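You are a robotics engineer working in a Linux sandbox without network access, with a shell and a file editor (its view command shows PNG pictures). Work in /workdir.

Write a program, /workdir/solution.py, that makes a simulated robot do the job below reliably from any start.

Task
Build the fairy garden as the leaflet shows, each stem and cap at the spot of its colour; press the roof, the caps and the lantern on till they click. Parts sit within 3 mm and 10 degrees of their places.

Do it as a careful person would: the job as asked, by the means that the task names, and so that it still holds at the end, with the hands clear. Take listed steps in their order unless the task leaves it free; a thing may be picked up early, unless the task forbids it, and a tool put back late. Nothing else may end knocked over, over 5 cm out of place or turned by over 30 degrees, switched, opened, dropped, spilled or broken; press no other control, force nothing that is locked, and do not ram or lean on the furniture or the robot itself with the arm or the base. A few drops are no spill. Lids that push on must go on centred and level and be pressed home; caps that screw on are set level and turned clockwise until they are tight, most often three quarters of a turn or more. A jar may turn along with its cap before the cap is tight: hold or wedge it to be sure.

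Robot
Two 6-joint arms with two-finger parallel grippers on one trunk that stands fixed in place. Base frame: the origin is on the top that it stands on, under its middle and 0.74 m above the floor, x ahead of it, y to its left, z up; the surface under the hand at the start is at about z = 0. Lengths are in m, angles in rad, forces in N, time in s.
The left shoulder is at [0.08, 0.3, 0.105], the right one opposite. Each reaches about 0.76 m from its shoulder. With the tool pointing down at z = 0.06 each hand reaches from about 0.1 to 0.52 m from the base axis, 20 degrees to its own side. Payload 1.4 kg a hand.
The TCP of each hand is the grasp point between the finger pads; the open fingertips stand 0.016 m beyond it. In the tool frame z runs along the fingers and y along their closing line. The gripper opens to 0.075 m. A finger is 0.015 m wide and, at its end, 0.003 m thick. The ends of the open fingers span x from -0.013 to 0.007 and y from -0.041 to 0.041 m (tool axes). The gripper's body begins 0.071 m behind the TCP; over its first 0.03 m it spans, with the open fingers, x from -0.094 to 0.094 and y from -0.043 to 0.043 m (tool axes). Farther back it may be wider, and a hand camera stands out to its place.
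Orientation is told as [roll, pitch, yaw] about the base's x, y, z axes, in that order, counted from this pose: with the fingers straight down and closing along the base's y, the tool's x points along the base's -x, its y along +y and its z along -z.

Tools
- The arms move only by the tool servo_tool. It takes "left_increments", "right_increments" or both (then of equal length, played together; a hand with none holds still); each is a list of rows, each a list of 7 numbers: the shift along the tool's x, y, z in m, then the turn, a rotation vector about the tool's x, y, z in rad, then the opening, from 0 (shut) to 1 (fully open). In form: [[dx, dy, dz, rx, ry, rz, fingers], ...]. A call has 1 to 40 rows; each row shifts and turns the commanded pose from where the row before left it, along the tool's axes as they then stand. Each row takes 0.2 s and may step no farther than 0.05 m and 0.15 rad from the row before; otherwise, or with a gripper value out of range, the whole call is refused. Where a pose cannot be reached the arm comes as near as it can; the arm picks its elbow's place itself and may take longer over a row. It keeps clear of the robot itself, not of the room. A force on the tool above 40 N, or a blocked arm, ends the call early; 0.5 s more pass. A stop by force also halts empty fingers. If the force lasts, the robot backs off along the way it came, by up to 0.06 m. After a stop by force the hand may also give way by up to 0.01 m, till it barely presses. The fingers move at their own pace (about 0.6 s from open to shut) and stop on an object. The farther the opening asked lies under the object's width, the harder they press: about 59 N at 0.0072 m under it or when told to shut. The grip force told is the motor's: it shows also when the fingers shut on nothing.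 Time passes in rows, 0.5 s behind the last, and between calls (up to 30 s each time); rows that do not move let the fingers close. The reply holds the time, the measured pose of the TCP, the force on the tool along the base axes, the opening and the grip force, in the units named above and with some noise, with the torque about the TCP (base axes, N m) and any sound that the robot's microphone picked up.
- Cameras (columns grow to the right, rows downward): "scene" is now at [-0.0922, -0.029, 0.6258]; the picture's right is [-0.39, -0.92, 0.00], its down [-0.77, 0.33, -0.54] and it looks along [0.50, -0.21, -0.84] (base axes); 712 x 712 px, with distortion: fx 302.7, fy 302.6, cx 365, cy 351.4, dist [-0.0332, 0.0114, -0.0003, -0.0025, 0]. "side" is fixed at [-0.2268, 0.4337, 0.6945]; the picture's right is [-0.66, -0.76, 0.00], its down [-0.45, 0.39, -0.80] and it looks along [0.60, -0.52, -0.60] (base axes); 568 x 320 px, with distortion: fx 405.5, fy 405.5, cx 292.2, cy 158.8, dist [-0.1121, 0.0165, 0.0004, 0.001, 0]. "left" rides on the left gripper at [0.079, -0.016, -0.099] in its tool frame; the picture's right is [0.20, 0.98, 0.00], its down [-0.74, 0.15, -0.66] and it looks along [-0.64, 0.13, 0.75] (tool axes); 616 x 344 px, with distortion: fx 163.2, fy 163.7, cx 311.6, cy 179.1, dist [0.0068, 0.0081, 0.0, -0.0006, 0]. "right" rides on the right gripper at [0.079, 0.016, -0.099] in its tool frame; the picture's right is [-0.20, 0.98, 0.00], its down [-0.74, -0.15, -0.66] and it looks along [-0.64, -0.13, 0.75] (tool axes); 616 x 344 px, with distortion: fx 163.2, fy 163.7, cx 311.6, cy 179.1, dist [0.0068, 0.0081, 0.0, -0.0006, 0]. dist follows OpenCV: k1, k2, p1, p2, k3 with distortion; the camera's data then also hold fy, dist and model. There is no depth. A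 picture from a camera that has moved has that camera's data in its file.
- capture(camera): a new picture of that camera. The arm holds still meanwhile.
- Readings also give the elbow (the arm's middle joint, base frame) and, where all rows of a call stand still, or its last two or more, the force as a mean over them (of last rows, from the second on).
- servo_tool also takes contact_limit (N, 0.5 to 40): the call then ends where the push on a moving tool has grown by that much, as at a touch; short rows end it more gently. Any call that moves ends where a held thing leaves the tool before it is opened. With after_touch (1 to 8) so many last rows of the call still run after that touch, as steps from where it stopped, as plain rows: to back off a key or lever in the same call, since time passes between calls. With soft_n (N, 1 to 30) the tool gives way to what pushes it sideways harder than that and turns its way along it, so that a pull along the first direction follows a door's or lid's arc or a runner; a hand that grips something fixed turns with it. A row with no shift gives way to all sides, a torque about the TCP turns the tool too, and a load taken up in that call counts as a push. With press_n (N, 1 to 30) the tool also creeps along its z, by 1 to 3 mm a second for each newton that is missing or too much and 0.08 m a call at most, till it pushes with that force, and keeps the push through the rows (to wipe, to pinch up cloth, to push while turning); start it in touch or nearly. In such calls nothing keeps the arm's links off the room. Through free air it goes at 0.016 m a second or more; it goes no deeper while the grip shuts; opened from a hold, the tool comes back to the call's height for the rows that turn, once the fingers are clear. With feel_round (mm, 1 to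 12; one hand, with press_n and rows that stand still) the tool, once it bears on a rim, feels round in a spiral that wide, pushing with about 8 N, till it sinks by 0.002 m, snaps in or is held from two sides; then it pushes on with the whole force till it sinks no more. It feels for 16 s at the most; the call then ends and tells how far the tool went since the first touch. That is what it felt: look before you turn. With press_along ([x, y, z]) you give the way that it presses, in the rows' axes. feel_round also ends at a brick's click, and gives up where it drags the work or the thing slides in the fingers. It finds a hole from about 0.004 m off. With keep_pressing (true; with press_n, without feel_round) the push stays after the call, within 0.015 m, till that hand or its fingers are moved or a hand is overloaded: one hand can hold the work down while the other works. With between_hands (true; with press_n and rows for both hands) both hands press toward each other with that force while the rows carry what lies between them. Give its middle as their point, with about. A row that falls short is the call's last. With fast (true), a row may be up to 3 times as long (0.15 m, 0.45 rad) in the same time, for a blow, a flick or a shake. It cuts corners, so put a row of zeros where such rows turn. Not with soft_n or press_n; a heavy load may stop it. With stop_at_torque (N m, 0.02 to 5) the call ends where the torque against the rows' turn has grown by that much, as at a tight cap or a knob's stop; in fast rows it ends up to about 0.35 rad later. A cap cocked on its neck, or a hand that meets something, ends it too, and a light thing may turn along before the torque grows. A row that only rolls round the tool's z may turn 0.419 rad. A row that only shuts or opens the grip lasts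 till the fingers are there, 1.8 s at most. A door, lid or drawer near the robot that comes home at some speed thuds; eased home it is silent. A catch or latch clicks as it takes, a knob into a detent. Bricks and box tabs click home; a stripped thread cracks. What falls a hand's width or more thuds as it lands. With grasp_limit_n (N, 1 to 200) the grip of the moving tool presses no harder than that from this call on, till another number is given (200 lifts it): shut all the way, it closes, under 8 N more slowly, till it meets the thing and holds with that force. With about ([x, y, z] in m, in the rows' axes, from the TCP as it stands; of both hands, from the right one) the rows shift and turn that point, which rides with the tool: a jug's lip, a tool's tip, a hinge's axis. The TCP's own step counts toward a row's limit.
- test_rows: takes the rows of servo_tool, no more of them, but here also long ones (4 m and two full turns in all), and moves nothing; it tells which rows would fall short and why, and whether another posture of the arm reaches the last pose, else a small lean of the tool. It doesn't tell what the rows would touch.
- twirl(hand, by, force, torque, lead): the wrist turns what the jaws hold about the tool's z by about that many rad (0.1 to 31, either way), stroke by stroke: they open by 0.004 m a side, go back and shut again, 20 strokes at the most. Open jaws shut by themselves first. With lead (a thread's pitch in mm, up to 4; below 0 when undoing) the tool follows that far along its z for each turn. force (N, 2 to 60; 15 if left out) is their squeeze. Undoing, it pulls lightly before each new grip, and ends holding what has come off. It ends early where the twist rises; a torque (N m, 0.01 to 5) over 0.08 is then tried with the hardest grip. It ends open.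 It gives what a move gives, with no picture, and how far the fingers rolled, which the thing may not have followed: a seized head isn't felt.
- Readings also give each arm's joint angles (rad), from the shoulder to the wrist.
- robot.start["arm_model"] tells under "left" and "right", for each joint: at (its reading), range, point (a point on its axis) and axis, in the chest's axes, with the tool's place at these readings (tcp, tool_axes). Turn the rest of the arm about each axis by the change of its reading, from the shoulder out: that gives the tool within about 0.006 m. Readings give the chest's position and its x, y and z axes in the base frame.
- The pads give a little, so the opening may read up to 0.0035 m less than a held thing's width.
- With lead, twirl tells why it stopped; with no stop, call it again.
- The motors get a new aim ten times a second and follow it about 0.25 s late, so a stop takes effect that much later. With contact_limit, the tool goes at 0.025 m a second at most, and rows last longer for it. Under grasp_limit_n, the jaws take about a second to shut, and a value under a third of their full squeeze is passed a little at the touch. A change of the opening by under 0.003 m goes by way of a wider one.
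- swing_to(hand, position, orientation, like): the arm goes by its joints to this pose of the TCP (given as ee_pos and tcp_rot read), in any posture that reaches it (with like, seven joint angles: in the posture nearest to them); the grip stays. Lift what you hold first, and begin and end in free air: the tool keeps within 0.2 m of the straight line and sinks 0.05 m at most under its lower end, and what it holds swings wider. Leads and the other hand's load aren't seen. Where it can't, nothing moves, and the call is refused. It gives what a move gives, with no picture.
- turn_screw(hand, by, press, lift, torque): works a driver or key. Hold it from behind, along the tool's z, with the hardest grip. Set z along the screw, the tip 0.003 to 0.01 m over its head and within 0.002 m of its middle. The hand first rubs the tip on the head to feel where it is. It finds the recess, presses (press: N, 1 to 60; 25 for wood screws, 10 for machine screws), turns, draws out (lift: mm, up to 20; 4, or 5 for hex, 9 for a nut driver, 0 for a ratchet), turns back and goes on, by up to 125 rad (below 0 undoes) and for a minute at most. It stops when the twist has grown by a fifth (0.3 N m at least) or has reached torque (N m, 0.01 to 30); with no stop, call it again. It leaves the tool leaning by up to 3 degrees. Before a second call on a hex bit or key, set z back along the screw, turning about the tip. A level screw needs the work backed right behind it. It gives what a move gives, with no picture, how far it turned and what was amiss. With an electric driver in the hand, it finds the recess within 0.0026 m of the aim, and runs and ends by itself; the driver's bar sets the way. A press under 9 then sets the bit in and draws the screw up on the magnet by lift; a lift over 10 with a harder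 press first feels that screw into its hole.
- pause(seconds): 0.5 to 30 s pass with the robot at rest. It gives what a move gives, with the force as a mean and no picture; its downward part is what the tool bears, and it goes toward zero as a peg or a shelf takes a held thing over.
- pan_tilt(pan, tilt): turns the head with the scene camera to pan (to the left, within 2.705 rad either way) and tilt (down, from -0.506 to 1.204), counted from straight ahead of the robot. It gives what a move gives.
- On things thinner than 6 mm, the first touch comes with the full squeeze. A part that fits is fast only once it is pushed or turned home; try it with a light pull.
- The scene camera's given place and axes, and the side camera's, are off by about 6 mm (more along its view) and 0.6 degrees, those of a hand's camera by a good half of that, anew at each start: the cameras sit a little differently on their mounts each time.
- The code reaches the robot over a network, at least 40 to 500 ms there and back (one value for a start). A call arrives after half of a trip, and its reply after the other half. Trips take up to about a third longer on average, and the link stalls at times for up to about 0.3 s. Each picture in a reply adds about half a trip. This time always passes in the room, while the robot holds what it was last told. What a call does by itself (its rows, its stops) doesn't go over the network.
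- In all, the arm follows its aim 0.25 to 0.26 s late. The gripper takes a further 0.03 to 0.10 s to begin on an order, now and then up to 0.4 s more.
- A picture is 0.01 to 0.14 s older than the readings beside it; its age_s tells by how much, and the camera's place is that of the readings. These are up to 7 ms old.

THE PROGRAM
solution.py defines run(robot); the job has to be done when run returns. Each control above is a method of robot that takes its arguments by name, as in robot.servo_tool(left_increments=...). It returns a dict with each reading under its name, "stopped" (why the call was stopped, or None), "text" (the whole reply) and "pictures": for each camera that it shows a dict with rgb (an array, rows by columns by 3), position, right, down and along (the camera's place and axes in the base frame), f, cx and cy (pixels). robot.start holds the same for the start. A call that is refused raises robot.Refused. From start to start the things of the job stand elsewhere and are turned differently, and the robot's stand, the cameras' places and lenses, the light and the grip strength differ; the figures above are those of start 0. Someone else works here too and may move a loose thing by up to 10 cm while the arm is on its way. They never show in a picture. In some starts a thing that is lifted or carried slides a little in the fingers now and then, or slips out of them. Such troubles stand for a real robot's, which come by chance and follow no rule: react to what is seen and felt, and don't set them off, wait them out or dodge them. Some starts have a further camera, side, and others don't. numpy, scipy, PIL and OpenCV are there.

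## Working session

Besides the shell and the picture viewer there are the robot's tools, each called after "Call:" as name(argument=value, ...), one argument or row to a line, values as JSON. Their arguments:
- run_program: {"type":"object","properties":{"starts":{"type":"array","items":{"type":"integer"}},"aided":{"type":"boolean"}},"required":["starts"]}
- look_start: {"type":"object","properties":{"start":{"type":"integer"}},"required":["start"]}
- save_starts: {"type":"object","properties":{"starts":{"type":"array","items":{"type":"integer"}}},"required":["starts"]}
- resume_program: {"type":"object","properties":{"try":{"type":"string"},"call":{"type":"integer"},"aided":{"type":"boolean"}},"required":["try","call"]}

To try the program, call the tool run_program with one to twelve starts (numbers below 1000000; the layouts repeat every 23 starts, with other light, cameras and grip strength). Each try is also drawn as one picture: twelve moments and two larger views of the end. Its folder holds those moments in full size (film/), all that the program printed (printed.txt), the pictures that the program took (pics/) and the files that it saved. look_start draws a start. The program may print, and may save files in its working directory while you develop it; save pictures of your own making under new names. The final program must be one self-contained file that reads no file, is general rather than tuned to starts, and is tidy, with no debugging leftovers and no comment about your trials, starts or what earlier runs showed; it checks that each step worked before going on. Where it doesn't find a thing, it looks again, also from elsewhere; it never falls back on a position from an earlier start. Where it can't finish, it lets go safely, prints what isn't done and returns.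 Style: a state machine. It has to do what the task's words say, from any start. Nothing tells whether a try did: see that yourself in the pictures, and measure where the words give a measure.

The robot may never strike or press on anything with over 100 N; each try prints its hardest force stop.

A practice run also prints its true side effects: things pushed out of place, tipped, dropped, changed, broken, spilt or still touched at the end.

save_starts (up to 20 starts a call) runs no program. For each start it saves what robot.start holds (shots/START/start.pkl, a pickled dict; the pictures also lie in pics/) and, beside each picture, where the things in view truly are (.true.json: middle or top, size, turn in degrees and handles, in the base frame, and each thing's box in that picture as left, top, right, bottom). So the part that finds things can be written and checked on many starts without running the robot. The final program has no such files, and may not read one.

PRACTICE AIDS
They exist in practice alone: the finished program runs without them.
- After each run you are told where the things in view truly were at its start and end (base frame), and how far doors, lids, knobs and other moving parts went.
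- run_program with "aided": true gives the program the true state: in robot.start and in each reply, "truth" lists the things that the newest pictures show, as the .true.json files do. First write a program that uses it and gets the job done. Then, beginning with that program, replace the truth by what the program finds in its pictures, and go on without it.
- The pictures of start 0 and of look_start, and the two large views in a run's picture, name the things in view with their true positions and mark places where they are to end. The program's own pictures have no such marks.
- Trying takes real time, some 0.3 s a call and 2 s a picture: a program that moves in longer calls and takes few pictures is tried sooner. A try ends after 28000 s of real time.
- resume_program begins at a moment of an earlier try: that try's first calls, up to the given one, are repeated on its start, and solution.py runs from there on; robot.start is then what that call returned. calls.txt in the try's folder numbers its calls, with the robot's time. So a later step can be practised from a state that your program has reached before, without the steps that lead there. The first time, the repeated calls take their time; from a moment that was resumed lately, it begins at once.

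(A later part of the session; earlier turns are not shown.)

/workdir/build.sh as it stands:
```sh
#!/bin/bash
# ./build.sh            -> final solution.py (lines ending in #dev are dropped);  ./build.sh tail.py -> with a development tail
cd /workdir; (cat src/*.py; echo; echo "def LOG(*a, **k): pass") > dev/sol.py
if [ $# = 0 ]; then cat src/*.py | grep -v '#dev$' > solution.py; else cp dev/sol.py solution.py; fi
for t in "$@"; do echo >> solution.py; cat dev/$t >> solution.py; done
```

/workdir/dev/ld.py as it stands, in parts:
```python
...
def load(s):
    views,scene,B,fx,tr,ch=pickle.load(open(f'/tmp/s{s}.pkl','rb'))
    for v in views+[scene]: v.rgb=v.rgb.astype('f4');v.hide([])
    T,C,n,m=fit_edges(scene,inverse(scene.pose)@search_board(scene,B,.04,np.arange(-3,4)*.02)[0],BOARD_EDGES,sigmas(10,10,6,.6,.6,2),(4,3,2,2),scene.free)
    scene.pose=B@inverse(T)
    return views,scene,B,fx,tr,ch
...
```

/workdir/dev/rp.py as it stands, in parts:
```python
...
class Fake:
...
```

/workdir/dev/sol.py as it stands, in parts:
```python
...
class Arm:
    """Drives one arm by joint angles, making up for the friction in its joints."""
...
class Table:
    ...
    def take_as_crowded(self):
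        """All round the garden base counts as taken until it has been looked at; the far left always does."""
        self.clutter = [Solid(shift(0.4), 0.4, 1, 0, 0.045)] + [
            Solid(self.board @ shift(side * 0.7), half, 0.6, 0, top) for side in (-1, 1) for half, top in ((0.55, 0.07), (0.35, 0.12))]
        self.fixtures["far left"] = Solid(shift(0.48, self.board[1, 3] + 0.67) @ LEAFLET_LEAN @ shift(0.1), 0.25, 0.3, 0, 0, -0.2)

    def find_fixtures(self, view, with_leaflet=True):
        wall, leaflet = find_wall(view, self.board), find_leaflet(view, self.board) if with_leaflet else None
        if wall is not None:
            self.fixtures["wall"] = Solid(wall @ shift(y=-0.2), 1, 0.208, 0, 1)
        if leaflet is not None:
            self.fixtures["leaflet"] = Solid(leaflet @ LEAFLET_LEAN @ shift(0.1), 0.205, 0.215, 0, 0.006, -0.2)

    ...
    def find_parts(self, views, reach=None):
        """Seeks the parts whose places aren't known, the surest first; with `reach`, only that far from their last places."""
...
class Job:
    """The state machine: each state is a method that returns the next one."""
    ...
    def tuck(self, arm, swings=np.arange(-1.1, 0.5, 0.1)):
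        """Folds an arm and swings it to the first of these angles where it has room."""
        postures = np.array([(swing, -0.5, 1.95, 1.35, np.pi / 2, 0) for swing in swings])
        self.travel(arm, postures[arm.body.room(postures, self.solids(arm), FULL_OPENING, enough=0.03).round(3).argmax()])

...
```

```bash
cd /workdir && cat src/60_table.py
```

```text
# ---------------------------------------------------------------- what is known of the table

class Table:
    """The garden base, the parts and the obstacles round them."""

    def __init__(self):
        self.parts = kit()
        self.board = self.rack = None
        self.fixtures, self.clutter = {}, []

    def find_board(self, view):
        """Finds the garden base in a view from the head."""
        board, score = search_board(view, flat(0.3, -0.1, -np.pi / 2), 0.4, np.radians(np.arange(-44, 45, 4)))
        if score > 0.35:
            self.move_board(board)
        return score > 0.35

    def take_as_crowded(self):
        """All round the garden base counts as taken until it has been looked at; the far left always does."""
        self.clutter = [Solid(shift(0.4), 0.4, 1, 0, 0.045)] + [
            Solid(self.board @ shift(side * 0.7), half, 0.6, 0, top) for side in (-1, 1) for half, top in ((0.55, 0.07), (0.35, 0.12))]
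        self.fixtures["far left"] = Solid(shift(0.48, self.board[1, 3] + 0.67) @ LEAFLET_LEAN @ shift(0.1), 0.25, 0.3, 0, 0, -0.2)

    def find_fixtures(self, view, with_leaflet=True):
        wall, leaflet = find_wall(view, self.board), find_leaflet(view, self.board) if with_leaflet else None
        if wall is not None:
            self.fixtures["wall"] = Solid(wall @ shift(y=-0.2), 1, 0.208, 0, 1)
        if leaflet is not None:
            self.fixtures["leaflet"] = Solid(leaflet @ LEAFLET_LEAN @ shift(0.1), 0.205, 0.215, 0, 0.006, -0.2)

    def register(self, view):
        """Sets a view from the head right, by the garden base in it."""
        self.unhide(view)
        board, _ = search_board(view, self.board, 0.04, np.arange(-3, 4) * 0.02)
        T, _, matched, _ = fit_edges(view, inverse(view.pose) @ board, BOARD_EDGES, sigmas(10, 10, 6, 0.6, 0.6, 2), (4, 3, 2, 2), view.free)
        if matched > 60:
            view.pose = self.board @ inverse(T)
        return view

    def move_board(self, board):
        self.board = levelled(board)
        for part in self.parts:
            if part.seat is not None:
                part.pose = self.board @ part.seat

    def known(self, without=()):
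        """The solids of everything that has been recognised."""
        solids = [*ROBOT_BODY, *self.fixtures.values(), Solid(self.board, *BOARD_HALF * MM, 0, LAWN * MM)]
        solids += [] if self.rack is None else [Solid(self.rack, *RACK_HALF, 0, RACK_TOP)]
        return solids + [solid for part in self.parts if part.pose is not None and part not in without
                         for solid in part.solids(part.pose)]

    def sight(self, view, reach=0.0):
        """The garden base's pose as a view shows it, or None; with `reach` it is sought that far round its place."""
        self.unhide(view)
        board = self.board
        if reach:
            board, _ = search_board(view, board, reach, np.arange(-3, 3.1) * reach)
        T, spread, matched, shown = fit_edges(view, inverse(view.pose) @ board, BOARD_EDGES,
                                              sigmas(10, 10, 10, 3, 3, 3) if reach else sigmas(3, 3, 1.5, 0.4, 0.4, 1),
                                              (8, 8, 4, 2, 2) if reach else (5, 2, 2), view.free)
        return view.pose @ T if matched > max(60, 0.6 * shown) and np.trace(spread[:3, :3]) < MM ** 2 else None

    def unhide(self, view, part=None):
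        """Marks in a view what all the parts but one hide."""
        view.hide([apply(each.pose, each.cloud) for each in self.parts if each.pose is not None and each is not part] + POST)

    @staticmethod
    def worth(view, part, T):
        """How well a view shows a part at T, from 0 to about 1."""
        points = apply(inverse(view.pose) @ T, part.cloud)
        away = norm(points.mean(0))
        shown = (sample(view.depth, view.pixels(points)) > points[:, 2].clip(0.03)).mean()
        return shown ** 2 * view.focal[0] / 800 / max(away, 0.2) * np.sqrt(view.pose[2, 3] / away)

    @staticmethod
    def floor(T):
        """The height under which a part that stands at T is hidden in a slot."""
        return RACK_TOP if 0.003 < T[2, 3] < 0.008 else LAWN * MM if 0.008 < T[2, 3] < 0.018 else -1.0

    def slot(self, T):
        """The rack's slot in which a part at T stands, or None."""
        if self.rack is None or self.floor(T) != RACK_TOP:
            return None
        slot = min((self.rack @ each for each in RACK_SLOTS), key=lambda each: norm(each[:3, 3] - T[:3, 3]))
        return slot if slot[:3, 0] @ T[:3, 0] > 0 else slot @ flat(0, 0, np.pi)

    def match(self, part, views, T):
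        """Fits a part that stands about at T to the views that show it best: its pose and how well it fits."""
        views = sorted(views, key=lambda view: self.worth(view, part, T))[-3:]
        slot = self.slot(T)
        spread = sigmas(10, 10, 0.5 * (len(views) > 1), 0, 0, 12 * part.flat_sided) if slot is None else sigmas(0.3, 0.6, 0, 0, 0, 0.2)
        T = T if slot is None else slot
        for slacks in ((5, 3, 2, 1) if part.radius > 0.025 else (3, 2, 1), (1, 1, 0)):
            fitted, quality = fit_shape(views, part.shape, T, spread, slacks, slot, self.floor(T))
            T = levelled(fitted, T[2, 3])
            if quality < 0.05:
                break
        return T, quality / part.usual_fit

    def match_turn(self, part, views, T):
        """Turns a part that is round but for its windows till they are where the views show them."""
        span = {"upper storey": 60, "lantern": 30}.get(part.name, 180)
        middle = yaw_of(T) if part.turn_known else -np.pi / 2
        poses = [flat(*T[:2, 3], middle + turn, T[2, 3]) for turn in np.radians(np.arange(-span, span, 6))]
        costs = [sum(np.subtract(*compare(view, part.shape, each, 0)[2:]) for view in views) for each in poses]
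        part.turn_known = True
        return fit_shape(views, part.shape, poses[np.argmin(costs)], sigmas(1, 1, 0, 0, 0, 5), (1, 0, 0))[0]

    def match_rack(self, views):
        """Fits the rack to the views; what stands in it goes along, or is lost with it."""
        for slacks in ((5, 5, 3, 2), (2, 1, 1, 0)):
            for view in views:
                self.unhide(view)
            T, quality = fit_shape(views, RACK, self.rack, sigmas(5, 5, 0, 0, 0, 3), slacks)
            racked = [part for part in self.parts if part.pose is not None and self.slot(part.pose) is not None]
            for part in racked:
                part.pose = T @ inverse(self.rack) @ part.pose
            self.rack = T
        LOG("rack", quality=quality, T=T)  #dev
        if quality < 0.15:
            self.rack = None
            for part in racked:
                part.lose()

    def review(self, view, wanted):
        """Brings a loose part and those round it up to date; those that have gone from their places are lost."""
        place = wanted.pose[:3, 3]
        if self.slot(wanted.pose) is not None:
            self.match_rack([view])
        for part in self.parts:
            if part.pose is not None and part.seat is None and norm(part.pose[:3, 3] - place) < 0.13:
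                self.unhide(view, part)
                if self.worth(view, part, part.pose) > (0.15 if part is wanted else 0.4):
                    T, quality = self.match(part, [view], part.pose)
                    if quality < 0.55:
                        T, quality = max([(T, quality)] + [self.match(part, [view], shift(*side) @ part.pose) for side in 0.007 * circle(6)],
                                         key=lambda each: each[1])
                    LOG("review", name=part.name, quality=quality, old=part.pose, T=T, worth=self.worth(view, part, part.pose))  #dev
                    if quality > 0.55:
                        part.pose = T
                    elif quality < 0.3:
                        part.lose()

    def find_parts(self, views, reach=None):
        """Seeks the parts whose places aren't known, the surest first; with `reach`, only that far from their last places."""
        for view in views:
            self.unhide(view)
        search = Search(views, self.board)
        if self.rack is None:
            self.rack = search.rack()
            if self.rack is not None:
                self.match_rack(sorted(views, key=lambda view: self.worth(view, self.parts[0], self.rack))[-3:])
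        trays = [solid for solid in search.strangers(search.clear_of(self.known(), 0.016)) if solid.half[:2].min() > 0.06]
        self.found = []  #dev
        for least, count in ((0.8, 3), (0.65, 6), (0.5, 10)):
            for view in views:
                self.unhide(view)
            search.weigh()
            allowed, found = search.clear_of(self.known() + trays[:len(trays) * (least > 0.5)], 0.006), []
            for part in {part.name: part for part in self.parts if part.pose is None}.values():
                near = reach is None or part.last_place is not None and norm(search.places - part.last_place) < reach
                yaws = np.radians([-90, -60, -120, 0] if part.flat_sided else [-90])
                sides = np.r_[[(0, 0)], 0.006 * circle(4)][:1 if least > 0.7 or part.flat_sided else 5]
                guesses = [flat(*place[:2] + side, yaw) for place in search.candidates(part, allowed & near, count)
                           for yaw in yaws for side in sides]
                if part.racked and self.rack is not None:
                    guesses = [self.rack @ slot for slot in RACK_SLOTS] + guesses * (part.last_place is not None)
                matches = [self.match(part, views, T) for T in guesses]
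                found += [(quality, part.name, T) for T, quality in matches]
            self.found += found  #dev
            for quality, name, T in sorted(found, key=lambda each: -each[0]):
                part = next((part for part in self.parts if part.name == name and part.pose is None), None)
                taken = [norm(other.pose[:3, 3] - T[:3, 3]) < 0.02 for other in self.parts if other.pose is not None]
                if part and quality > least and not any(taken):
                    part.pose = T
                    self.clutter = [solid for solid in self.clutter if solid.distance(T[:3, 3] + 0.005 * UP) > 0.005]
                    LOG("found", name=name, quality=quality, T=T)  #dev
        if reach is None:
            self.clutter = search.strangers(search.clear_of(self.known(), 0.016) & search.clear_of(ROBOT_BODY, 0.05))

    def free_spots(self, part):
        """Places on the table with room round them, the roomiest first."""
        x, y = np.mgrid[0.14:0.5:0.02, -0.34:0.35:0.02].reshape(2, -1)
        places, spots = np.c_[x, y + self.board[1, 3], 0.005 + 0 * x], []
        room = np.min([solid.distance(places) for solid in self.known([part]) + self.clutter], 0) - part.radius
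        ease = np.where(room > 0.015, np.minimum(room, 0.05) - 0.2 * abs(x - 0.33), -np.inf)
        while np.isfinite(ease.max()):
            spots.append(places[ease.argmax(), :2])
            ease[norm(places[:, :2] - spots[-1]) < 0.07] = -np.inf
        return spots
```

```bash
cd /workdir && cat src/70_job.py
```

```text
# ---------------------------------------------------------------- the job

HOVER = 0.0035
MOST_MISSES = 14
MOST_FAILURES = 4


class Job:
    """The state machine: each state is a method that returns the next one."""

    def __init__(self, robot):
        self.robot = robot
        self.table = Table()
        self.arms = [Arm(robot, "right"), Arm(robot, "left")]
        self.views, self.scene, self.surveyed = [], None, False
        self.part = self.grip = self.spot = self.held = self.mouth = None

    # ------------------------------------------------------------ moving

    def solids(self, arm, without=()):
        other, = (each for each in self.arms if each is not arm)
        middles, radii = other.body.balls(other.q, other.opening)
        return self.table.known(without) + self.table.clutter + [
            Solid(shift(*middle), 0, 0, radius, radius, -radius) for middle, radius in zip(middles[0], radii + 0.015) if radius > 0.033]

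    def travel(self, arm, goal):
        """Takes the arm, with what it holds, to a posture, high over all that stands about."""
        load, without = None, []
        if self.held is not None:
            points = apply(self.held, self.part.cloud)
            points = points[np.unique((points / 0.012).round(), axis=0, return_index=True)[1]]
            load, without = np.c_[points, np.full(len(points), 0.004)], [self.part]
        solids = self.solids(arm, without) + [Solid(shift(), 2, 2, 0, HEADROOM - 0.012)]
        way = None
        if arm.chain.margin(goal) > 0.025:
            way = arm.body.route(arm.q, goal, solids, max(arm.opening, arm.grip), load, 0.014 if arm.calibrated else 0.025)
        if way is None:
            raise Trouble("no free way")
        path = []
        for a, b in zip([arm.q] + way, way):
            path += path[-1:] + arm.sweep(a, b)
        arm.follow(path)

    def tuck(self, arm, swings=np.arange(-1.1, 0.5, 0.1)):
        """Folds an arm and swings it to the first of these angles where it has room."""
        postures = np.array([(swing, -0.5, 1.95, 1.35, np.pi / 2, 0) for swing in swings])
        self.travel(arm, postures[arm.body.room(postures, self.solids(arm), FULL_OPENING, enough=0.03).round(3).argmax()])

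    def go_down(self, berth, tool, above=0.0):
        """Lowers the hand along a berth's way."""
        arm = self.arm
        low, middle, _ = berth.way(tool)
        arm.follow(arm.line(middle))
        arm.settle(middle, leeway(np.clip(berth.room / MM / 2, 1, 3), 5, 2, 2), rounds=2)
        arm.follow(arm.line(shift(z=above) @ low, 0.006))

    def go_up(self, berth):
        arm = self.arm
        low, middle, high = berth.way(arm.tool(arm.q))
        clear = shift(z=0.009) @ low
        arm.follow(arm.line(clear, 0.004) + arm.line(middle, 0.008, clear) + arm.line(high, 0.015, middle))

    # ------------------------------------------------------------ looking

    def overview(self, picture=None):
        """A view from the head, with what the arms hide marked in it."""
        view = View(picture or self.robot.capture(camera="scene")["pictures"]["scene"])
        for arm in self.arms:
            middles, radii = arm.body.balls(arm.q, arm.opening)
            middles, radii = np.r_[middles[0], arm.chain.points[:2]], np.r_[radii, 0.05, 0.055]
            for middle, radius in zip(apply(inverse(view.pose), middles), radii + 0.01):
                cv2.circle(view.bare, np.int32(view.pixels(middle)), int(view.focal[0] * radius / max(middle[2], 0.1)), 0.1, -1)
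        view.hide([])
        return view

    def postures(self, arm, places):
        """Free postures with the fingers at these places, turned at random."""
        turns = arm.body.random.uniform((-0.3, -0.7, -1.7), (0.3, 0.25, 1.7), (len(places), 3))
        swings = np.arctan2(places[:, 1] - arm.chain.foot[1], places[:, 0] - arm.chain.foot[0])
        q = arm.solve(np.array([flat(*place[:2], swing, place[2]) @ tool_pose(0, roll, pitch) @ flat(0, 0, spin)
                                for place, swing, (roll, pitch, spin) in zip(places, swings, turns)]))
        q = q[arm.chain.margin(q) > 0.06]
        return q[arm.body.room(q, self.solids(arm), FULL_OPENING) > 0.025]

    def best_views(self, cells, count):
        """Postures from which the hand camera sees these places well."""
        arm = self.arm
        places = arm.body.random.choice(cells, 1200) + arm.body.random.uniform((-0.15, -0.15, 0.1), (0.1, 0.15, 0.2), (1200, 3))
        q = self.postures(arm, places)
        points = carry(inverse(arm.chain.camera(q)), cells)
        values = sample(arm.lens.free, arm.lens.pixels(points)) * np.clip((0.45 - norm(points)) / 0.2, 0, 1)
        eyes, need, chosen = arm.chain.camera(q)[:, :3, 3], np.ones(len(cells)), []
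        for _ in range(count):
            chosen.append((values @ need).argmax())
            need *= 1 - 0.7 * values[chosen[-1]]
            values *= np.minimum(norm(eyes - eyes[chosen[-1]]) / 0.1, 1)[:, None]
        return sorted(q[chosen], key=lambda posture: posture[0])

    def look(self, posture, learn=False):
        """Takes a picture from a posture; with `learn`, it improves the arm's calibration."""
        arm, table = self.arm, self.table
        arm.grip = FULL_OPENING
        self.travel(arm, posture)
        view = arm.picture()
        board = table.sight(view, 0.04) if learn else None
        if board is not None:
            seen = inverse(board) @ view.pose
            arm.sightings.append((view.q, view.lag, seen, 0))
            arm.chain.calibrate(arm.sightings, table.board)
            arm.hand = inverse(arm.chain.mount @ step(arm.chain.errors[21:]))
            board = levelled(arm.chain.camera(view.q, view.lag) @ inverse(seen))
            if self.surveyed:
                arm.chain.frame = table.board @ inverse(board) @ arm.chain.frame
            else:
                table.board = board
            view.pose = arm.chain.camera(view.q, view.lag)
        return view

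    def look_round(self, learn=False):
        """Views of the whole table round the garden base."""
        board = self.table.board
        x, y = np.mgrid[0.08:0.6:0.03, -0.38:0.39:0.03].reshape(2, -1)
        cells = np.c_[x, y + board[1, 3], 0 * x]
        cells = cells[(abs(apply(inverse(board), cells)[:, :2]) > BOARD_HALF * MM).any(1)]
        return [self.look(posture, learn) for posture in self.best_views(cells, 7)]

    def sight_board(self):
        """A new view, and the garden base as it lies to the hand just now."""
        table, view = self.table, self.arm.picture()
        if self.held is not None:
            self.part.pose = view.pose @ self.arm.hand @ self.held
        board = table.sight(view)
        if board is None:
            board = table.sight(view, 0.12)
            if board is not None:
                table.move_board(board)
                board = table.sight(view)
        LOG("sight", board=board, old=table.board)  #dev
        if board is None:
            raise Trouble("the garden base is out of sight")
        table.move_board(board)
        return view, board

    def measure(self, view, spread):
        """Fits the held part to a view; its pose in the fingers is thought to be off by `spread`."""
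        part, tool = self.part, view.pose @ self.arm.hand
        self.table.unhide(view, part)
        part.pose, quality = fit_shape([view], part.shape, tool @ self.held, spread_about(self.grip.pinch, spread),
                                       (2, 1, 1, 0, 0, 0), floor=self.table.floor(tool @ self.held))
        LOG("measure", name=part.name, quality=quality / part.usual_fit, old=tool @ self.held, T=part.pose, tool=tool, pinch=self.grip.pinch)  #dev
        self.held = inverse(tool) @ part.pose
        return quality / part.usual_fit

    def in_hand(self):
        """How unsure a part's pose in the fingers is: the pads square it and set it in their middle."""
        return sigmas(1.5, 0.3, 0, 0.2, 0.1, 2 if self.part.period == 360 and not self.part.flat_sided else 0.05)

    # ------------------------------------------------------------ planning

    def best_grip(self, start, goal):
        part, best = self.part, None
        for arm in self.arms:
            solids = self.solids(arm, [part]) if arm is self.arm else self.table.known([part]) + self.table.clutter
            for grip in find_grips(arm, part, start, goal, solids):
                grip.score -= 4 * (not arm.calibrated) + (arm is not self.arm) + 6 * sum(grip.likeness(old) for old in part.failures if old)
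                if best is None or grip.score > best.score:
                    best = grip
        return best

    def stopover(self, goal):
        """A free spot from which the part can be brought to its goal, and a grip that takes it there."""
        part = self.part
        for place in self.table.free_spots(part)[:6]:
            for turn in np.radians([0, 45, -45, 90] if part.period > 60 else [0]):
                spot = flat(*place, yaw_of(goal) + turn)
                grip = self.best_grip(part.pose, spot)
                if grip and self.best_grip(spot @ grip.roll, goal):
                    return spot, grip
        raise Trouble("no way to grip it")

    def goal(self, board):
        """The pose to which the part is being brought."""
        return (board @ self.part.goal if self.spot is None else self.spot) @ self.grip.roll

    # ------------------------------------------------------------ states

    def find_room(self):
        table, view = self.table, self.overview(self.robot.start["pictures"]["scene"])
        for pan in (-0.5, 0.0, -1.0, 0.6):
            if table.find_board(view):
                break
            self.robot.pan_tilt(pan=pan, tilt=1.0)
            view = self.overview()
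        if table.board is None:
            return self.report
        table.take_as_crowded()
        table.find_fixtures(view, with_leaflet=False)
        self.tuck(self.arms[1], [-1.0])
        self.tuck(self.arm)
        self.scene = self.overview()
        table.find_board(self.scene)
        table.find_fixtures(self.scene)
        return self.calibrate

    def calibrate(self):
        arm = self.arm
        q = self.postures(arm, apply(self.table.board, arm.body.random.uniform((-0.12, -0.06, 0.095), (0.12, 0.08, 0.17), (900, 3))))
        if self.surveyed:
            q = self.postures(arm, apply(self.table.board, arm.body.random.uniform((-0.22, -0.12, 0.095), (0.22, 0.1, 0.2), (3000, 3))))
        cameras = inverse(arm.chain.camera(q)) @ self.table.board
        points = carry(cameras, BOARD_EDGES[0][::9])
        shown = (sample(arm.lens.free, arm.lens.pixels(points)) * (norm(points) < 0.35)).mean(1)
        chosen, q = [q[shown.argmax()]], q[shown >= max(np.median(shown), 0.6 * shown.max())]
        for _ in range(6):
            chosen.append(q[norm((q[:, None] - chosen) * [1, 1, 1, 1, 1, 0.5]).min(1).argmax()])
        self.views = [self.look(posture, learn=True) for posture in chosen[:1] + sorted(chosen[1:], key=lambda each: each[5])]
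        arm.calibrated = True
        return self.choose if self.surveyed else self.survey

    def survey(self):
        arm, table = self.arm, self.table
        table.find_fixtures(table.register(self.scene))
        self.views += self.look_round(learn=True)
        for view in self.views:
            view.pose = arm.chain.camera(view.q, view.lag)
        overviews = [table.register(view) for view in (self.scene, self.overview())]
        table.find_fixtures(overviews[0])
        table.find_fixtures(overviews[1], with_leaflet=False)
        table.find_parts(self.views + overviews)
        self.views, self.scene, self.surveyed = [], None, True
        return self.choose

    def choose(self):
        waiting = [part for part in self.table.parts if part.seat is None and len(part.failures) < MOST_FAILURES
                   and (part.on is None or part.on.seat is not None)]
        if not waiting:
            return self.finish
        self.part, self.grip = waiting[0], None
        return self.seek if self.part.pose is None else self.plan

    def seek(self):
        part, table = self.part, self.table
        if part.last_place is not None:
            cells = part.last_place + np.pad(np.r_[0.04 * circle(6), 0.1 * circle(12)], ((0, 0), (0, 1)))
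            views = [self.look(posture) for posture in self.best_views(cells, 3)]
            table.find_parts(views + [table.register(self.overview())], 0.15)
        if part.pose is None:
            views = self.look_round()
            self.tuck(self.arm)
            table.find_parts(views + [table.register(self.overview())])
        if part.pose is None:
            raise Trouble("not found")
        return self.plan

    def plan(self):
        goal = self.table.board @ self.part.goal
        self.spot, self.grip = None, self.best_grip(self.part.pose, goal)
        if self.grip is None:
            self.spot, self.grip = self.stopover(goal)
        LOG("grip", name=self.part.name, score=self.grip.score, hold=self.grip.hold, side=self.grip.arm.side, spot=self.spot, rooms=(self.grip.pick.room, self.grip.place.room))  #dev
        if self.grip.arm is not self.arm:
            self.tuck(self.arm)
            self.arm = self.grip.arm
        return self.approach if self.arm.calibrated else self.calibrate

    def approach(self):
        part, table, grip, arm = self.part, self.table, self.grip, self.arm
        arm.grip = grip.pick.opening
        self.travel(arm, arm.solve(grip.pick.way(part.pose @ grip.hold)[2]))
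        before, view = part.pose, arm.picture()
        table.review(view, part)
        if any(each.pose is None and each.last_place is not None and not each.failures for each in table.parts) or part.pose is None:
            part.last_place = before[:3, 3] * [1, 1, 0]
            if part.pose is None:
                return self.seek
        if part.period and not part.flat_sided:
            table.unhide(view, part)
            part.pose = table.match_turn(part, [view], part.pose)
        LOG("above", name=part.name, T=part.pose, old=before)  #dev
        change = between(before, part.pose)
        if norm(change[:3]) > 0.008 or abs(change[5]) > 0.15:
            return self.plan
        pick, place = (arm.solve(berth.way(T @ grip.hold)) for berth, T in ((grip.pick, part.pose), (grip.place, self.goal(table.board))))
        if np.isnan(pick + place).any() or not arm.accepts([*pick[::-1], pick[2], place[2], *place[::-1]]):
            raise Trouble("out of reach")
        return self.grasp

    def grasp(self):
        part, grip, arm = self.part, self.grip, self.arm
        tool = part.pose @ grip.hold
        self.go_down(grip.pick, tool, 0.001)
        arm.settle(tool, leeway(1.2, 1, 0.7, 1.2), PAD)
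        arm.set_grip(0)
        LOG("grasp", name=part.name, old=tool, tool=arm.tool(), opening=arm.opening)  #dev
        if not -0.006 < arm.opening - grip.width < 0.004 or arm.opening < 0.001:
            raise Trouble("not gripped")
        view = arm.picture()
        tool, pinch = view.pose @ arm.hand, part.pose @ grip.pinch
        squared = between(pinch, tool @ inverse(grip.hold) @ grip.pinch) * [0, 1, 0, 0.5, 0, part.flat_sided or part.period == 60]
        self.held = inverse(tool) @ pinch @ step(squared) @ inverse(grip.pinch)
        self.measure(view, self.in_hand())
        self.go_up(grip.pick)
        return self.carry

    def carry(self):
        part, grip, arm = self.part, self.grip, self.arm
        self.travel(arm, arm.solve(grip.place.way(self.goal(self.table.board) @ inverse(self.held))[2]))
        if self.spot is not None:
            return self.set_down
        before = self.table.board
        view, board = self.sight_board()
        if norm(between(before, board)[:3]) > 0.012:
            return self.carry
        self.measure(view, self.in_hand())
        self.mouth = Mouth(part.play, unit((inverse(board) @ part.pose @ grip.pinch)[:2, 0]))
        arm.clicked = False
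        self.go_down(grip.place, self.goal(board) @ inverse(self.held), part.lead + HOVER + 0.001)
        return self.align

    def hover(self, board, rounds):
        """Holds the part so that the shoulder will lower it onto the likeliest place of its peg, ring or slot."""
        part, arm, foot = self.part, self.arm, self.held[:3, 3]
        way = arm.arc(foot)[0]
        slant = np.eye(6)
        slant[:2, 2] = way[:2]
        weights = leeway(0.55 * part.play / MM, 1.5, 1, 0.5 if part.flat_sided else 2) @ slant
        goal = shift(*part.lead * UP - HOVER * way) @ self.goal(board @ shift(*self.mouth.best()))
        return arm.settle(goal @ inverse(self.held), weights, foot, rounds)

    def offset(self):
        """Where the held part is from its goal, in the garden base's axes."""
        return (inverse(self.board @ self.part.goal) @ self.arm.tool() @ self.held)[:3, 3]

    def align(self):
        self.hover(self.table.board if self.mouth.misses == 0 else self.board, 2)
        view, self.board = self.sight_board()
        if self.mouth.misses == 0:
            self.measure(view, self.in_hand() / 100)
        left = self.hover(self.board, 4)
        LOG("align", left=left)  #dev
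        return self.probe

    def probe(self):
        part, arm, foot = self.part, self.arm, self.held[:3, 3]
        way, turn = arm.arc(foot)
        landing = self.offset() + (self.offset()[2] - part.lead) * way @ self.board[:3, :3]
        depth = np.clip(7 / (arm.STIFFNESS @ turn ** 2), 0.004, 0.0065)
        for _ in range(2):
            arm.dip(max(self.offset()[2] - part.lead, 0) + depth, foot)
            sunk = part.lead - self.offset()[2]
            LOG("probe", name=part.name, sunk=sunk, n=self.mouth.misses, landing=landing, at=self.offset(), force=arm.force, aim=self.mouth.best(), part=inverse(self.board) @ arm.tool() @ self.held, pinch=self.grip.pinch)  #dev
            if sunk > 0.0042 or arm.clicked:
                return self.press
            if sunk < 0.0015:
                break
        self.mouth.missed(landing[:2])
        return self.back_off

    def back_off(self):
        arm = self.arm
        lift = self.part.lead + HOVER + 0.001 - self.offset()[2]
        arm.follow(arm.line(shift(z=lift) @ arm.tool(arm.q), 0.004) if lift > 0.007 else [arm.q - lift * arm.arc(self.held[:3, 3])[1]])
        if self.mouth.misses >= MOST_MISSES:
            raise Trouble("it doesn't go in")
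        return self.align

    def press(self):
        part, arm = self.part, self.arm
        if self.offset()[2] > 0.0015 and not arm.clicked:
            arm.follow(arm.line(shift(z=-self.offset()[2]) @ arm.tool(arm.q), 0.003))
        for force in (7, 12, 18, 25) if part.clicks else (5, 10):
            if arm.clicked or not part.clicks and self.offset()[2] < 0.0005:
                break
            arm.push(force, self.held[:3, 3])
            LOG("press", name=part.name, asked=force, force=arm.force, at=self.offset(), clicked=arm.clicked)  #dev
        arm.relax()
        if not arm.clicked:
            view, self.board = self.sight_board()
            self.measure(view, self.in_hand())
            LOG("seated", at=self.offset())  #dev
            if part.clicks or norm(self.offset()[:2]) > 0.004 or self.offset()[2] > 0.003:
                self.mouth.missed(self.offset()[:2])
                return self.back_off
        return self.release

    def set_down(self):
        arm, tool = self.arm, self.goal(self.table.board) @ inverse(self.held)
        self.go_down(self.grip.place, tool, HOVER)
        arm.settle(shift(z=HOVER) @ tool, leeway(4, 2, 1, 4), self.held[:3, 3])
        arm.dip(arm.tool()[2, 3] - tool[2, 3] + 0.002, self.held[:3, 3])
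        return self.release

    def release(self):
        part, table, arm = self.part, self.table, self.arm
        part.pose = self.goal(table.board) if self.spot is None else levelled(arm.tool() @ self.held)
        self.held = None
        arm.set_grip(self.grip.place.opening)
        self.go_up(self.grip.place)
        return self.verify if self.spot is None else self.choose

    def verify(self):
        part, table = self.part, self.table
        view, board = self.sight_board()
        table.unhide(view, part)
        T, quality = fit_shape([view], part.shape, self.goal(board), sigmas(3, 3, 0, 0.3, 0.3, 3 * bool(part.period)),
                               (2, 1, 1, 0, 0), floor=table.floor(part.pose))
        LOG("verify", name=part.name, quality=quality / part.usual_fit, T=T, old=self.goal(board), clicked=self.arm.clicked, pinch=self.grip.pinch)  #dev
        if quality < 0.4 * part.usual_fit or norm(between(self.goal(board), T)[:3]) > 0.005:
            part.lose()
            raise Trouble("it isn't in its place")
        part.seat = part.goal @ self.grip.roll
        return self.choose

    def recover(self):
        """After a trouble: lifts the hand out, and finds a free spot for what it still holds."""
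        part, arm = self.part, self.arm
        if self.held is not None and arm.opening < 0.001:
            part.pose, self.held = arm.tool() @ self.held, None
            part.lose()
        if self.held is None and arm.grip < arm.opening + 0.001 and self.grip:
            arm.set_grip(self.grip.pick.opening)
        lowest = apply(arm.tool(), FINGERTIPS if self.held is None else apply(self.held, part.cloud))[:, 2].min()
        arm.follow(arm.line(shift(z=max(HEADROOM - lowest, 0.015)) @ arm.tool(), 0.008))
        if self.held is None:
            return self.choose
        solids = self.solids(arm, [part])
        for place in self.table.free_spots(part):
            spots = np.array([flat(*place, yaw) for yaw in np.radians(ALL_ROUND)])
            reach = Reach(arm, spots @ self.grip.roll @ inverse(self.held), self.grip.width, self.grip.pick.lift, HEADROOM, solids)
            if np.isfinite(reach.score.max()):
                self.spot, self.grip.place = spots[reach.score.argmax()], reach.berth(reach.score.argmax())
                return self.carry
        raise Trouble("no room to set it down")

    def finish(self):
        self.arm.grip = FULL_OPENING
        self.tuck(self.arm)
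        return self.report

    def report(self):
        for part in self.table.parts:
            if part.seat is None:
                print("not done:", part.name)


def run(robot):
    job = Job(robot)
    state, troubles = job.find_room, 0
    while state:
        LOG("state", state=state.__name__, name=job.part and job.part.name)  #dev
        try:
            state = state()
        except Trouble as trouble:
            print(job.part and job.part.name, state.__name__, str(trouble)[:70])
            LOG("trouble", text=str(trouble))  #dev
            troubles += 1
            if job.part:
                job.part.failures.append(job.grip)
            state = job.recover if troubles < 7 and job.surveyed else job.report
```

```bash
cd /workdir && cat dev/rec.py dev/rp.py dev/t14.py dev/lg.py dev/ld.py dev/mv.py dev/ov.py; ls /tmp/*.pkl; df -h /workdir /tmp | cat; du -sh runs
```

```text
# dev tail: records every call (without pixels) so that a try can be replayed offline
import pickle as _pk,time as _tm,traceback as _tb
_run=run;_CAP=2000
class Recorder:
    def __init__(s,robot):
        s.r=robot;s.start=robot.start;s.Refused=robot.Refused;s.f=open('rec.pkl','wb');s.n=0;s.put('start',{},robot.start)
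    def put(s,name,kw,r):
        r=dict(r);r['pictures']={k:{a:b for a,b in p.items() if a!='rgb'} for k,p in (r.get('pictures') or {}).items()}
        _pk.dump((s.n,name,kw,r),s.f);s.f.flush();s.n+=1
        if r.get('clock',0)>_CAP: raise TimeoutError()
    def __getattr__(s,name):
        def f(**kw):
            try: r=getattr(s.r,name)(**kw)
            except s.Refused as e: s.put(name,kw,dict(refused=str(e),text=str(e),stopped=None));raise
            s.put(name,kw,r);return r
        return f
def LOG(tag,**k): _pk.dump(dict(k,tag=tag,call=_R.n-1),_L);_L.flush()
def run(robot):
    globals()['_L']=open('log.pkl','wb')
    t=_tm.process_time();R=Recorder(robot);globals()['_R']=R
    try: _run(R)
    except TimeoutError: print('cap')
    except Exception: print(_tb.format_exc()[-500:])
    print('cpu %.0f calls %d'%(_tm.process_time()-t,R.n))
# offline: replay of a recorded try, and an ideal fake robot
from u import *
import sol,os
def records(d):
    f=open(d+'/rec.pkl','rb');out=[]
    while 1:
        try: out.append(pickle.load(f))
        except Exception: return out
class End(BaseException): pass
class Replay:
    class Refused(Exception): pass
    def __init__(s,d,stop=None,strict=False):
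        s.strict=strict
        s.d=d;s.rec=records(d);s.n=0;s.stop=stop;s.files={c:sorted(glob.glob(f'{d}/pics/*_{c}.png'),key=lambda f:int(f.split('/')[-1].split('_')[0])) for c in('left','right','scene','side')};s.start=s.next('start')
    def next(s,name):
        if s.n>=len(s.rec) or s.n==s.stop: raise End()
        n,nm,kw,r=s.rec[s.n]
        if nm!=name:
            if s.strict: print('diverged at',n,nm,name);raise End()
            if name!='capture': return s.lastr
            s.n+=1;return s.next(name)
        if 'clock' in r and 'left_opening' in r: s.lastr=r
        s.n+=1;r=dict(r);r['pictures']={c:dict(p,rgb=cv2.imread(s.files[c].pop(0))[...,::-1]) for c,p in r['pictures'].items()};return r
    def __getattr__(s,name): return lambda **kw:s.next(name)
class Fake:
    class Refused(Exception): pass
    def __init__(s,k):
        s.start=start(k);s.r=dict(s.start,stopped=None,text='');s.ch={h:sol.Chain(h,s.start['arm_model'][h]['range']) for h in('left','right')}
        s.T={h:s.ch[h].forward(np.delete(s.start[h+'_joint angles'],2)) for h in s.ch};s.M={h:sol.inverse(s.T[h])@sol.View(s.start['pictures'][h]).told for h in s.ch};s.t=0
    def rep(s):
        for h,T in s.T.items():
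            s.r[h+'_joint angles']=np.insert(s.ch[h].backward(T),2,0);s.r[h+'_ee_pos']=T[:3,3];s.r[h+'_tcp_rot']=Rot.from_matrix(T[:3,:3]@sol.TOOL_DOWN).as_euler('xyz')
        return dict(s.r)
    def swing_to(s,hand,position,orientation,like): s.T[hand]=sol.tool_pose(position,*orientation);return s.rep()
    def servo_tool(s,**kw):
        for h in s.T:
            for r in kw.get(h+'_increments',[]): s.T[h]=s.T[h]@sol.step(np.array(r[:6]));s.t+=.2
        s.t+=.8;return s.rep()
    def capture(s,camera):
        p=dict(s.start['pictures'][camera])
        if camera in s.T: C=s.T[camera]@s.M[camera];p.update(position=C[:3,3],right=C[:3,0],down=C[:3,1],along=C[:3,2],rgb=p['rgb']*0+128)
        return dict(pictures={camera:p})
def trace(d,side='right'):
    """per motion call: n, name, options, aims (joint), q before, reply"""
    rec=records(d);ch=sol.Chain(side,rec[0][3]['arm_model'][side]['range']);out=[];T=None;q0=None
    for n,nm,kw,r in rec:
        if side+'_joint angles' not in r: continue
        q=np.delete(r[side+'_joint angles'],2)
        if nm=='swing_to' and kw['hand']==side: T=sol.tool_pose(kw['position'],*kw['orientation'])
        if nm=='servo_tool' and side+'_increments' in kw:
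            A=[]
            for row in kw[side+'_increments']: T=T@sol.step(np.array(row[:6]).round(4));A.append(ch.backward(T))
            out.append(dict(n=n,kw=kw,aims=np.array(A),q0=q0,q=q,r=r,tau=ch.jacobian(q).T@np.r_[r[side+'_contact_force'],r[side+'_moment']]))
        q0=q
    return out,ch
# smoke test: replay the survey, then go on with a fake robot
from ld import *
import traceback,sys
views,scene,B,fx,tr,ch=load(92)
R=Fake(0);J=Job(R);Tb=J.table;Tb.board=B;Tb.find_fixtures(scene);Tb.find_parts(views+[scene]);J.surveyed=True;J.arm.calibrated=True
Tb.review=lambda *a:None;Tb.match_turn=lambda p,v,T:T
sg=Arm.set_grip
def f(s,o): sg(s,o);s.opening=J.grip.width
Arm.set_grip=f
st=J.choose;t=time.time()
while st:
    if st==J.grasp: print(J.part.name,round(J.grip.score,1),J.grip.key.round(2),round(R.t),round(time.time()-t,1))
    try: st=st()
    except Trouble as e: print(e,J.part.name);why(J,J.part,J.part.pose);why(J,J.part,B@J.part.goal);break
from ld import *
import sys,re
def log(d):
    f=open(d+'/log.pkl','rb');out=[]
    while 1:
        try: out.append(pickle.load(f))
        except Exception: return out
def mm(A,B):
    v=between(A,B);return '(%.1f %.1f %.1f|%.1f %.1f %.1f)'%(*v[:3]*1000,*np.degrees(v[3:]))
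def rd(s): return sorted(glob.glob(f'/workdir/runs/*{s}' if '_' in str(s) else f'/workdir/runs/*_start{s}'))[-1]
def show(d,only=None):
    out='';name=None
    for e in log(d):
        t=e['tag']
        if t=='state': name=e['name']
        if only and not any(o in str(name) for o in only): continue
        if t=='grip': out+=f"\n{e['call']} {e['name']} s{e['score']:.0f} k{e['key'][0]:.0f} p{e['key'][1]/2:.2f} t{np.degrees(e['key'][2]):.0f}"
        if t=='review' and (e['quality']<.5 or norm(e['T'][:3,3]-e['old'][:3,3])>.004): out+=f" [rev {e['name']} q{e['quality']:.2f} {norm(e['T'][:3,3]-e['old'][:3,3])*1000:.0f}mm]"
        if t=='grasp': out+=f" G q{e['quality']:.2f} o{e['opening']*1000:.1f} P:"
        if t=='probe': out+=f" {e['sunk']*1000:.1f}"
        if t=='press': out+=f" F{e['force'][2]:.0f}/{(e['mouth'][2,3]-e['at'][2,3])*1000:.1f}"+('C' if 'snap' in e['text'] else '')
        if t=='verify': out+=f" V q{e['quality']:.2f}"+mm(e['old'],e['T'])
    print(d[-12:],out)
def replay(d,hook,stop=None,own=True):
    """runs the try's own program on its recording; hook(tag,data,locals,call)"""
    import types
    m=types.ModuleType('m');src=open(d+'/solution.py' if own else '/workdir/dev/sol.py').read().split('# dev tail')[0];exec(compile(src,'m','exec'),m.__dict__)
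    R=Replay(d,stop,strict=True);m.print=lambda *a:None
    m.LOG=lambda tag,**k:hook(tag,k,sys._getframe(1).f_locals,R.n-1)
    try: m.run(R)
    except End: pass
from ov import overlay
def label(im,t):
    im=np.ascontiguousarray(np.clip(im,0,255).astype('u1'));cv2.putText(im,str(t),(2,12),0,.42,(255,255,0));return im
if __name__=='__main__':
    for s in sys.argv[1].split(','): show(rd(s),sys.argv[2:])
from rp import *
from sol import *
import time
S=(92,94,95,98,99,100,101,105,108,109)
NM={'door':'cottage door','tea light':'electric tea light','roof':'cottage roof','stump':'tree stump','bridge':'little bridge','fence':'picket fence'}
def load(s):
    views,scene,B,fx,tr,ch=pickle.load(open(f'/tmp/s{s}.pkl','rb'))
    for v in views+[scene]: v.rgb=v.rgb.astype('f4');v.hide([])
    T,C,n,m=fit_edges(scene,inverse(scene.pose)@search_board(scene,B,.04,np.arange(-3,4)*.02)[0],BOARD_EDGES,sigmas(10,10,6,.6,.6,2),(4,3,2,2),scene.free)
    scene.pose=B@inverse(T)
    return views,scene,B,fx,tr,ch
def why(J,p,T,a=None,g=0,turns=None):
    a=a or J.arm;Tb=J.table;tn,w,tips=p.grips[g];sol_=Tb.known([p])+Tb.clutter
    H=np.array([[hand_on_part(t,pp,tips*MM) for t in (turns or tn)] for pp in PITCHES]);lift=max(p.height-tips*MM+.005,.025)
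    q=a.solve(way_out(T@H,lift,max(HEADROOM-T[2,3],lift+.008)));r=a.body.room(q,sol_,min(.075,w*MM+.015)).min(0)
    print(np.clip(r*1000,-99,99).round().astype(int))
from lg import *
def moves(d):
    last={};out=[]
    for n,nm,kw,r in records(d):
        T=r.get('truth') or []
        if nm not in('capture','start'): continue
        for x in T:
            if x['name'] in('picket fence','toadstool cap'): continue
            if x['name'] in last:
                m,y=last[x['name']];g=norm(np.subtract(x['centre'],y['centre']))
                if g>.004 and max(x['foot_top_z'][0],y['foot_top_z'][0])<.007: out.append(f"{x['name']} {m}-{n} {g*1000:.0f}mm yaw{x['yaw']-y['yaw']:.0f} tilt{x['tilt']}")
            last[x['name']]=n,x
    return out
if __name__=='__main__':
    for d in sorted(glob.glob(f'../runs/{sys.argv[1]}_*')): print(d[8:],moves(d)[:14])
from u import *
from sol import *
def overlay(v,shape,T,n=200,pad=8,line=True):
    d=Drawing(v,shape,T,pad)
    if d.cover is None: return np.zeros((n,n,3))
    im=v.rgb[d.window];k=n/max(im.shape[:2]);im=cv2.resize(im,None,fx=k,fy=k,interpolation=cv2.INTER_CUBIC)*200;c=np.uint8(cv2.resize(d.cover,None,fx=k,fy=k,interpolation=cv2.INTER_CUBIC)>.5)
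    if line:
        e=(c-cv2.erode(c,np.ones((2,2))))|(cv2.dilate(c,np.ones((2,2)))-c);e[::2]=0;im[e>0]=(255,0,255)
    return im[::-1,::-1] if v.size[0]!=v.size[1] else im
/tmp/ds_014_start1.pkl
/tmp/ds_014_start11.pkl
/tmp/ds_014_start19.pkl
/tmp/ds_014_start4.pkl
/tmp/ds_014_start92.pkl
/tmp/ds_014_start94.pkl
/tmp/s100.pkl
/tmp/s101.pkl
/tmp/s105.pkl
/tmp/s108.pkl
/tmp/s109.pkl
/tmp/s92.pkl
/tmp/s94.pkl
/tmp/s95.pkl
/tmp/s98.pkl
/tmp/s99.pkl
Filesystem      Size  Used Avail Use% Mounted on
/dev/vda        252G  5.5G   76G   7% /
/dev/vda        252G  5.5G   76G   7% /
1.9G	runs
```

```bash
cd /workdir && export OMP_NUM_THREADS=1 OPENBLAS_NUM_THREADS=1 && cat > dev/t14.py <<'E'
# smoke test: replay the survey, then go on with a fake robot
from ld import *
import traceback,sys
s=int(sys.argv[1]) if sys.argv[1:] else 92
views,scene,B,fx,tr,ch=load(s)
R=Fake(0);R.test_rows=lambda **k:dict(text='')
J=Job(R);Tb=J.table;Tb.board=B;Tb.take_as_crowded();Tb.find_fixtures(scene);t=time.time();Tb.find_parts(views+[scene]);J.surveyed=True;J.arm.calibrated=True;J.arms[1].calibrated=True
print('found',sum(p.pose is not None for p in Tb.parts),round(time.time()-t,1),len(Tb.clutter))
Arm.FRICTION=Arm.FRICTION*0;Arm.DROOP=Arm.DROOP*0
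J.tuck(J.arms[1],[-1.0]);J.tuck(J.arm)
Tb.review=lambda *a:None;Tb.match_turn=lambda p,v,T:T
Tb.sight=lambda v,r=0:Tb.board
sol.fit_shape=lambda views,shape,T,*a,**k:(T,.6)
sg=Arm.set_grip
def f(s,o): R.r[s.side+'_opening']=o or J.grip.width;sg(s,o)
Arm.set_grip=f
def push(s,*a): s.clicked=True
Arm.push=push
st=J.choose;t=time.time()
while st:
    if st==J.grasp: print(J.part.name,J.arm.side,round(J.grip.score,1),J.spot is not None,round(R.t),round(time.time()-t,1))
    try: st=st()
    except Trouble as e: print(e,J.part.name,st.__name__);J.part.failures.append(J.grip);st=J.recover
E
./build.sh rec.py; cd dev; python t14.py 92; python t14.py 95
```

```text
found 19 6.2 28
door right -9.7 False 14 0.1
tea light right -5.2 False 46 0.4
lower storey right -5.8 False 77 0.8
upper storey right -6.2 False 108 1.1
roof right -6.7 False 138 1.3
chimney pot right -7.0 False 166 1.6
lamp post right -7.0 False 197 1.9
tall stem right -5.2 False 237 2.4
medium stem right -5.4 False 271 2.6
short stem right -7.4 False 304 2.9
lantern right -7.7 False 337 3.1
purple cap right -7.1 False 371 3.5
yellow cap right -7.6 False 402 3.8
blue cap right -9.1 False 433 4.2
stump right -7.2 False 464 4.4
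bridge right -8.9 False 501 4.7
fence right -10.4 False 538 5.0
fence right -7.9 False 572 5.3
fence right -8.6 False 607 5.6
found 19 7.8 33
door left -8.4 False 11 0.1
tea light left -5.6 False 44 0.5
lower storey left -5.9 False 75 0.8
upper storey left -5.9 False 105 1.2
roof left -6.2 False 135 1.4
chimney pot left -7.0 False 168 1.8
lamp post right -8.0 False 205 2.2
tall stem right -5.6 False 245 2.6
medium stem right -5.2 False 279 2.9
short stem right -6.2 False 312 3.2
lantern right -8.3 False 345 3.5
purple cap right -7.2 False 380 3.9
yellow cap right -7.8 False 411 4.3
blue cap right -10.6 False 445 4.6
stump right -5.6 False 478 5.0
no way to grip it bridge plan
no way to grip it bridge plan
no way to grip it bridge plan
no way to grip it bridge plan
fence left -8.9 False 527 11.2
fence left -7.2 False 558 11.4
fence left -10.1 False 594 11.7
not done: bridge
```

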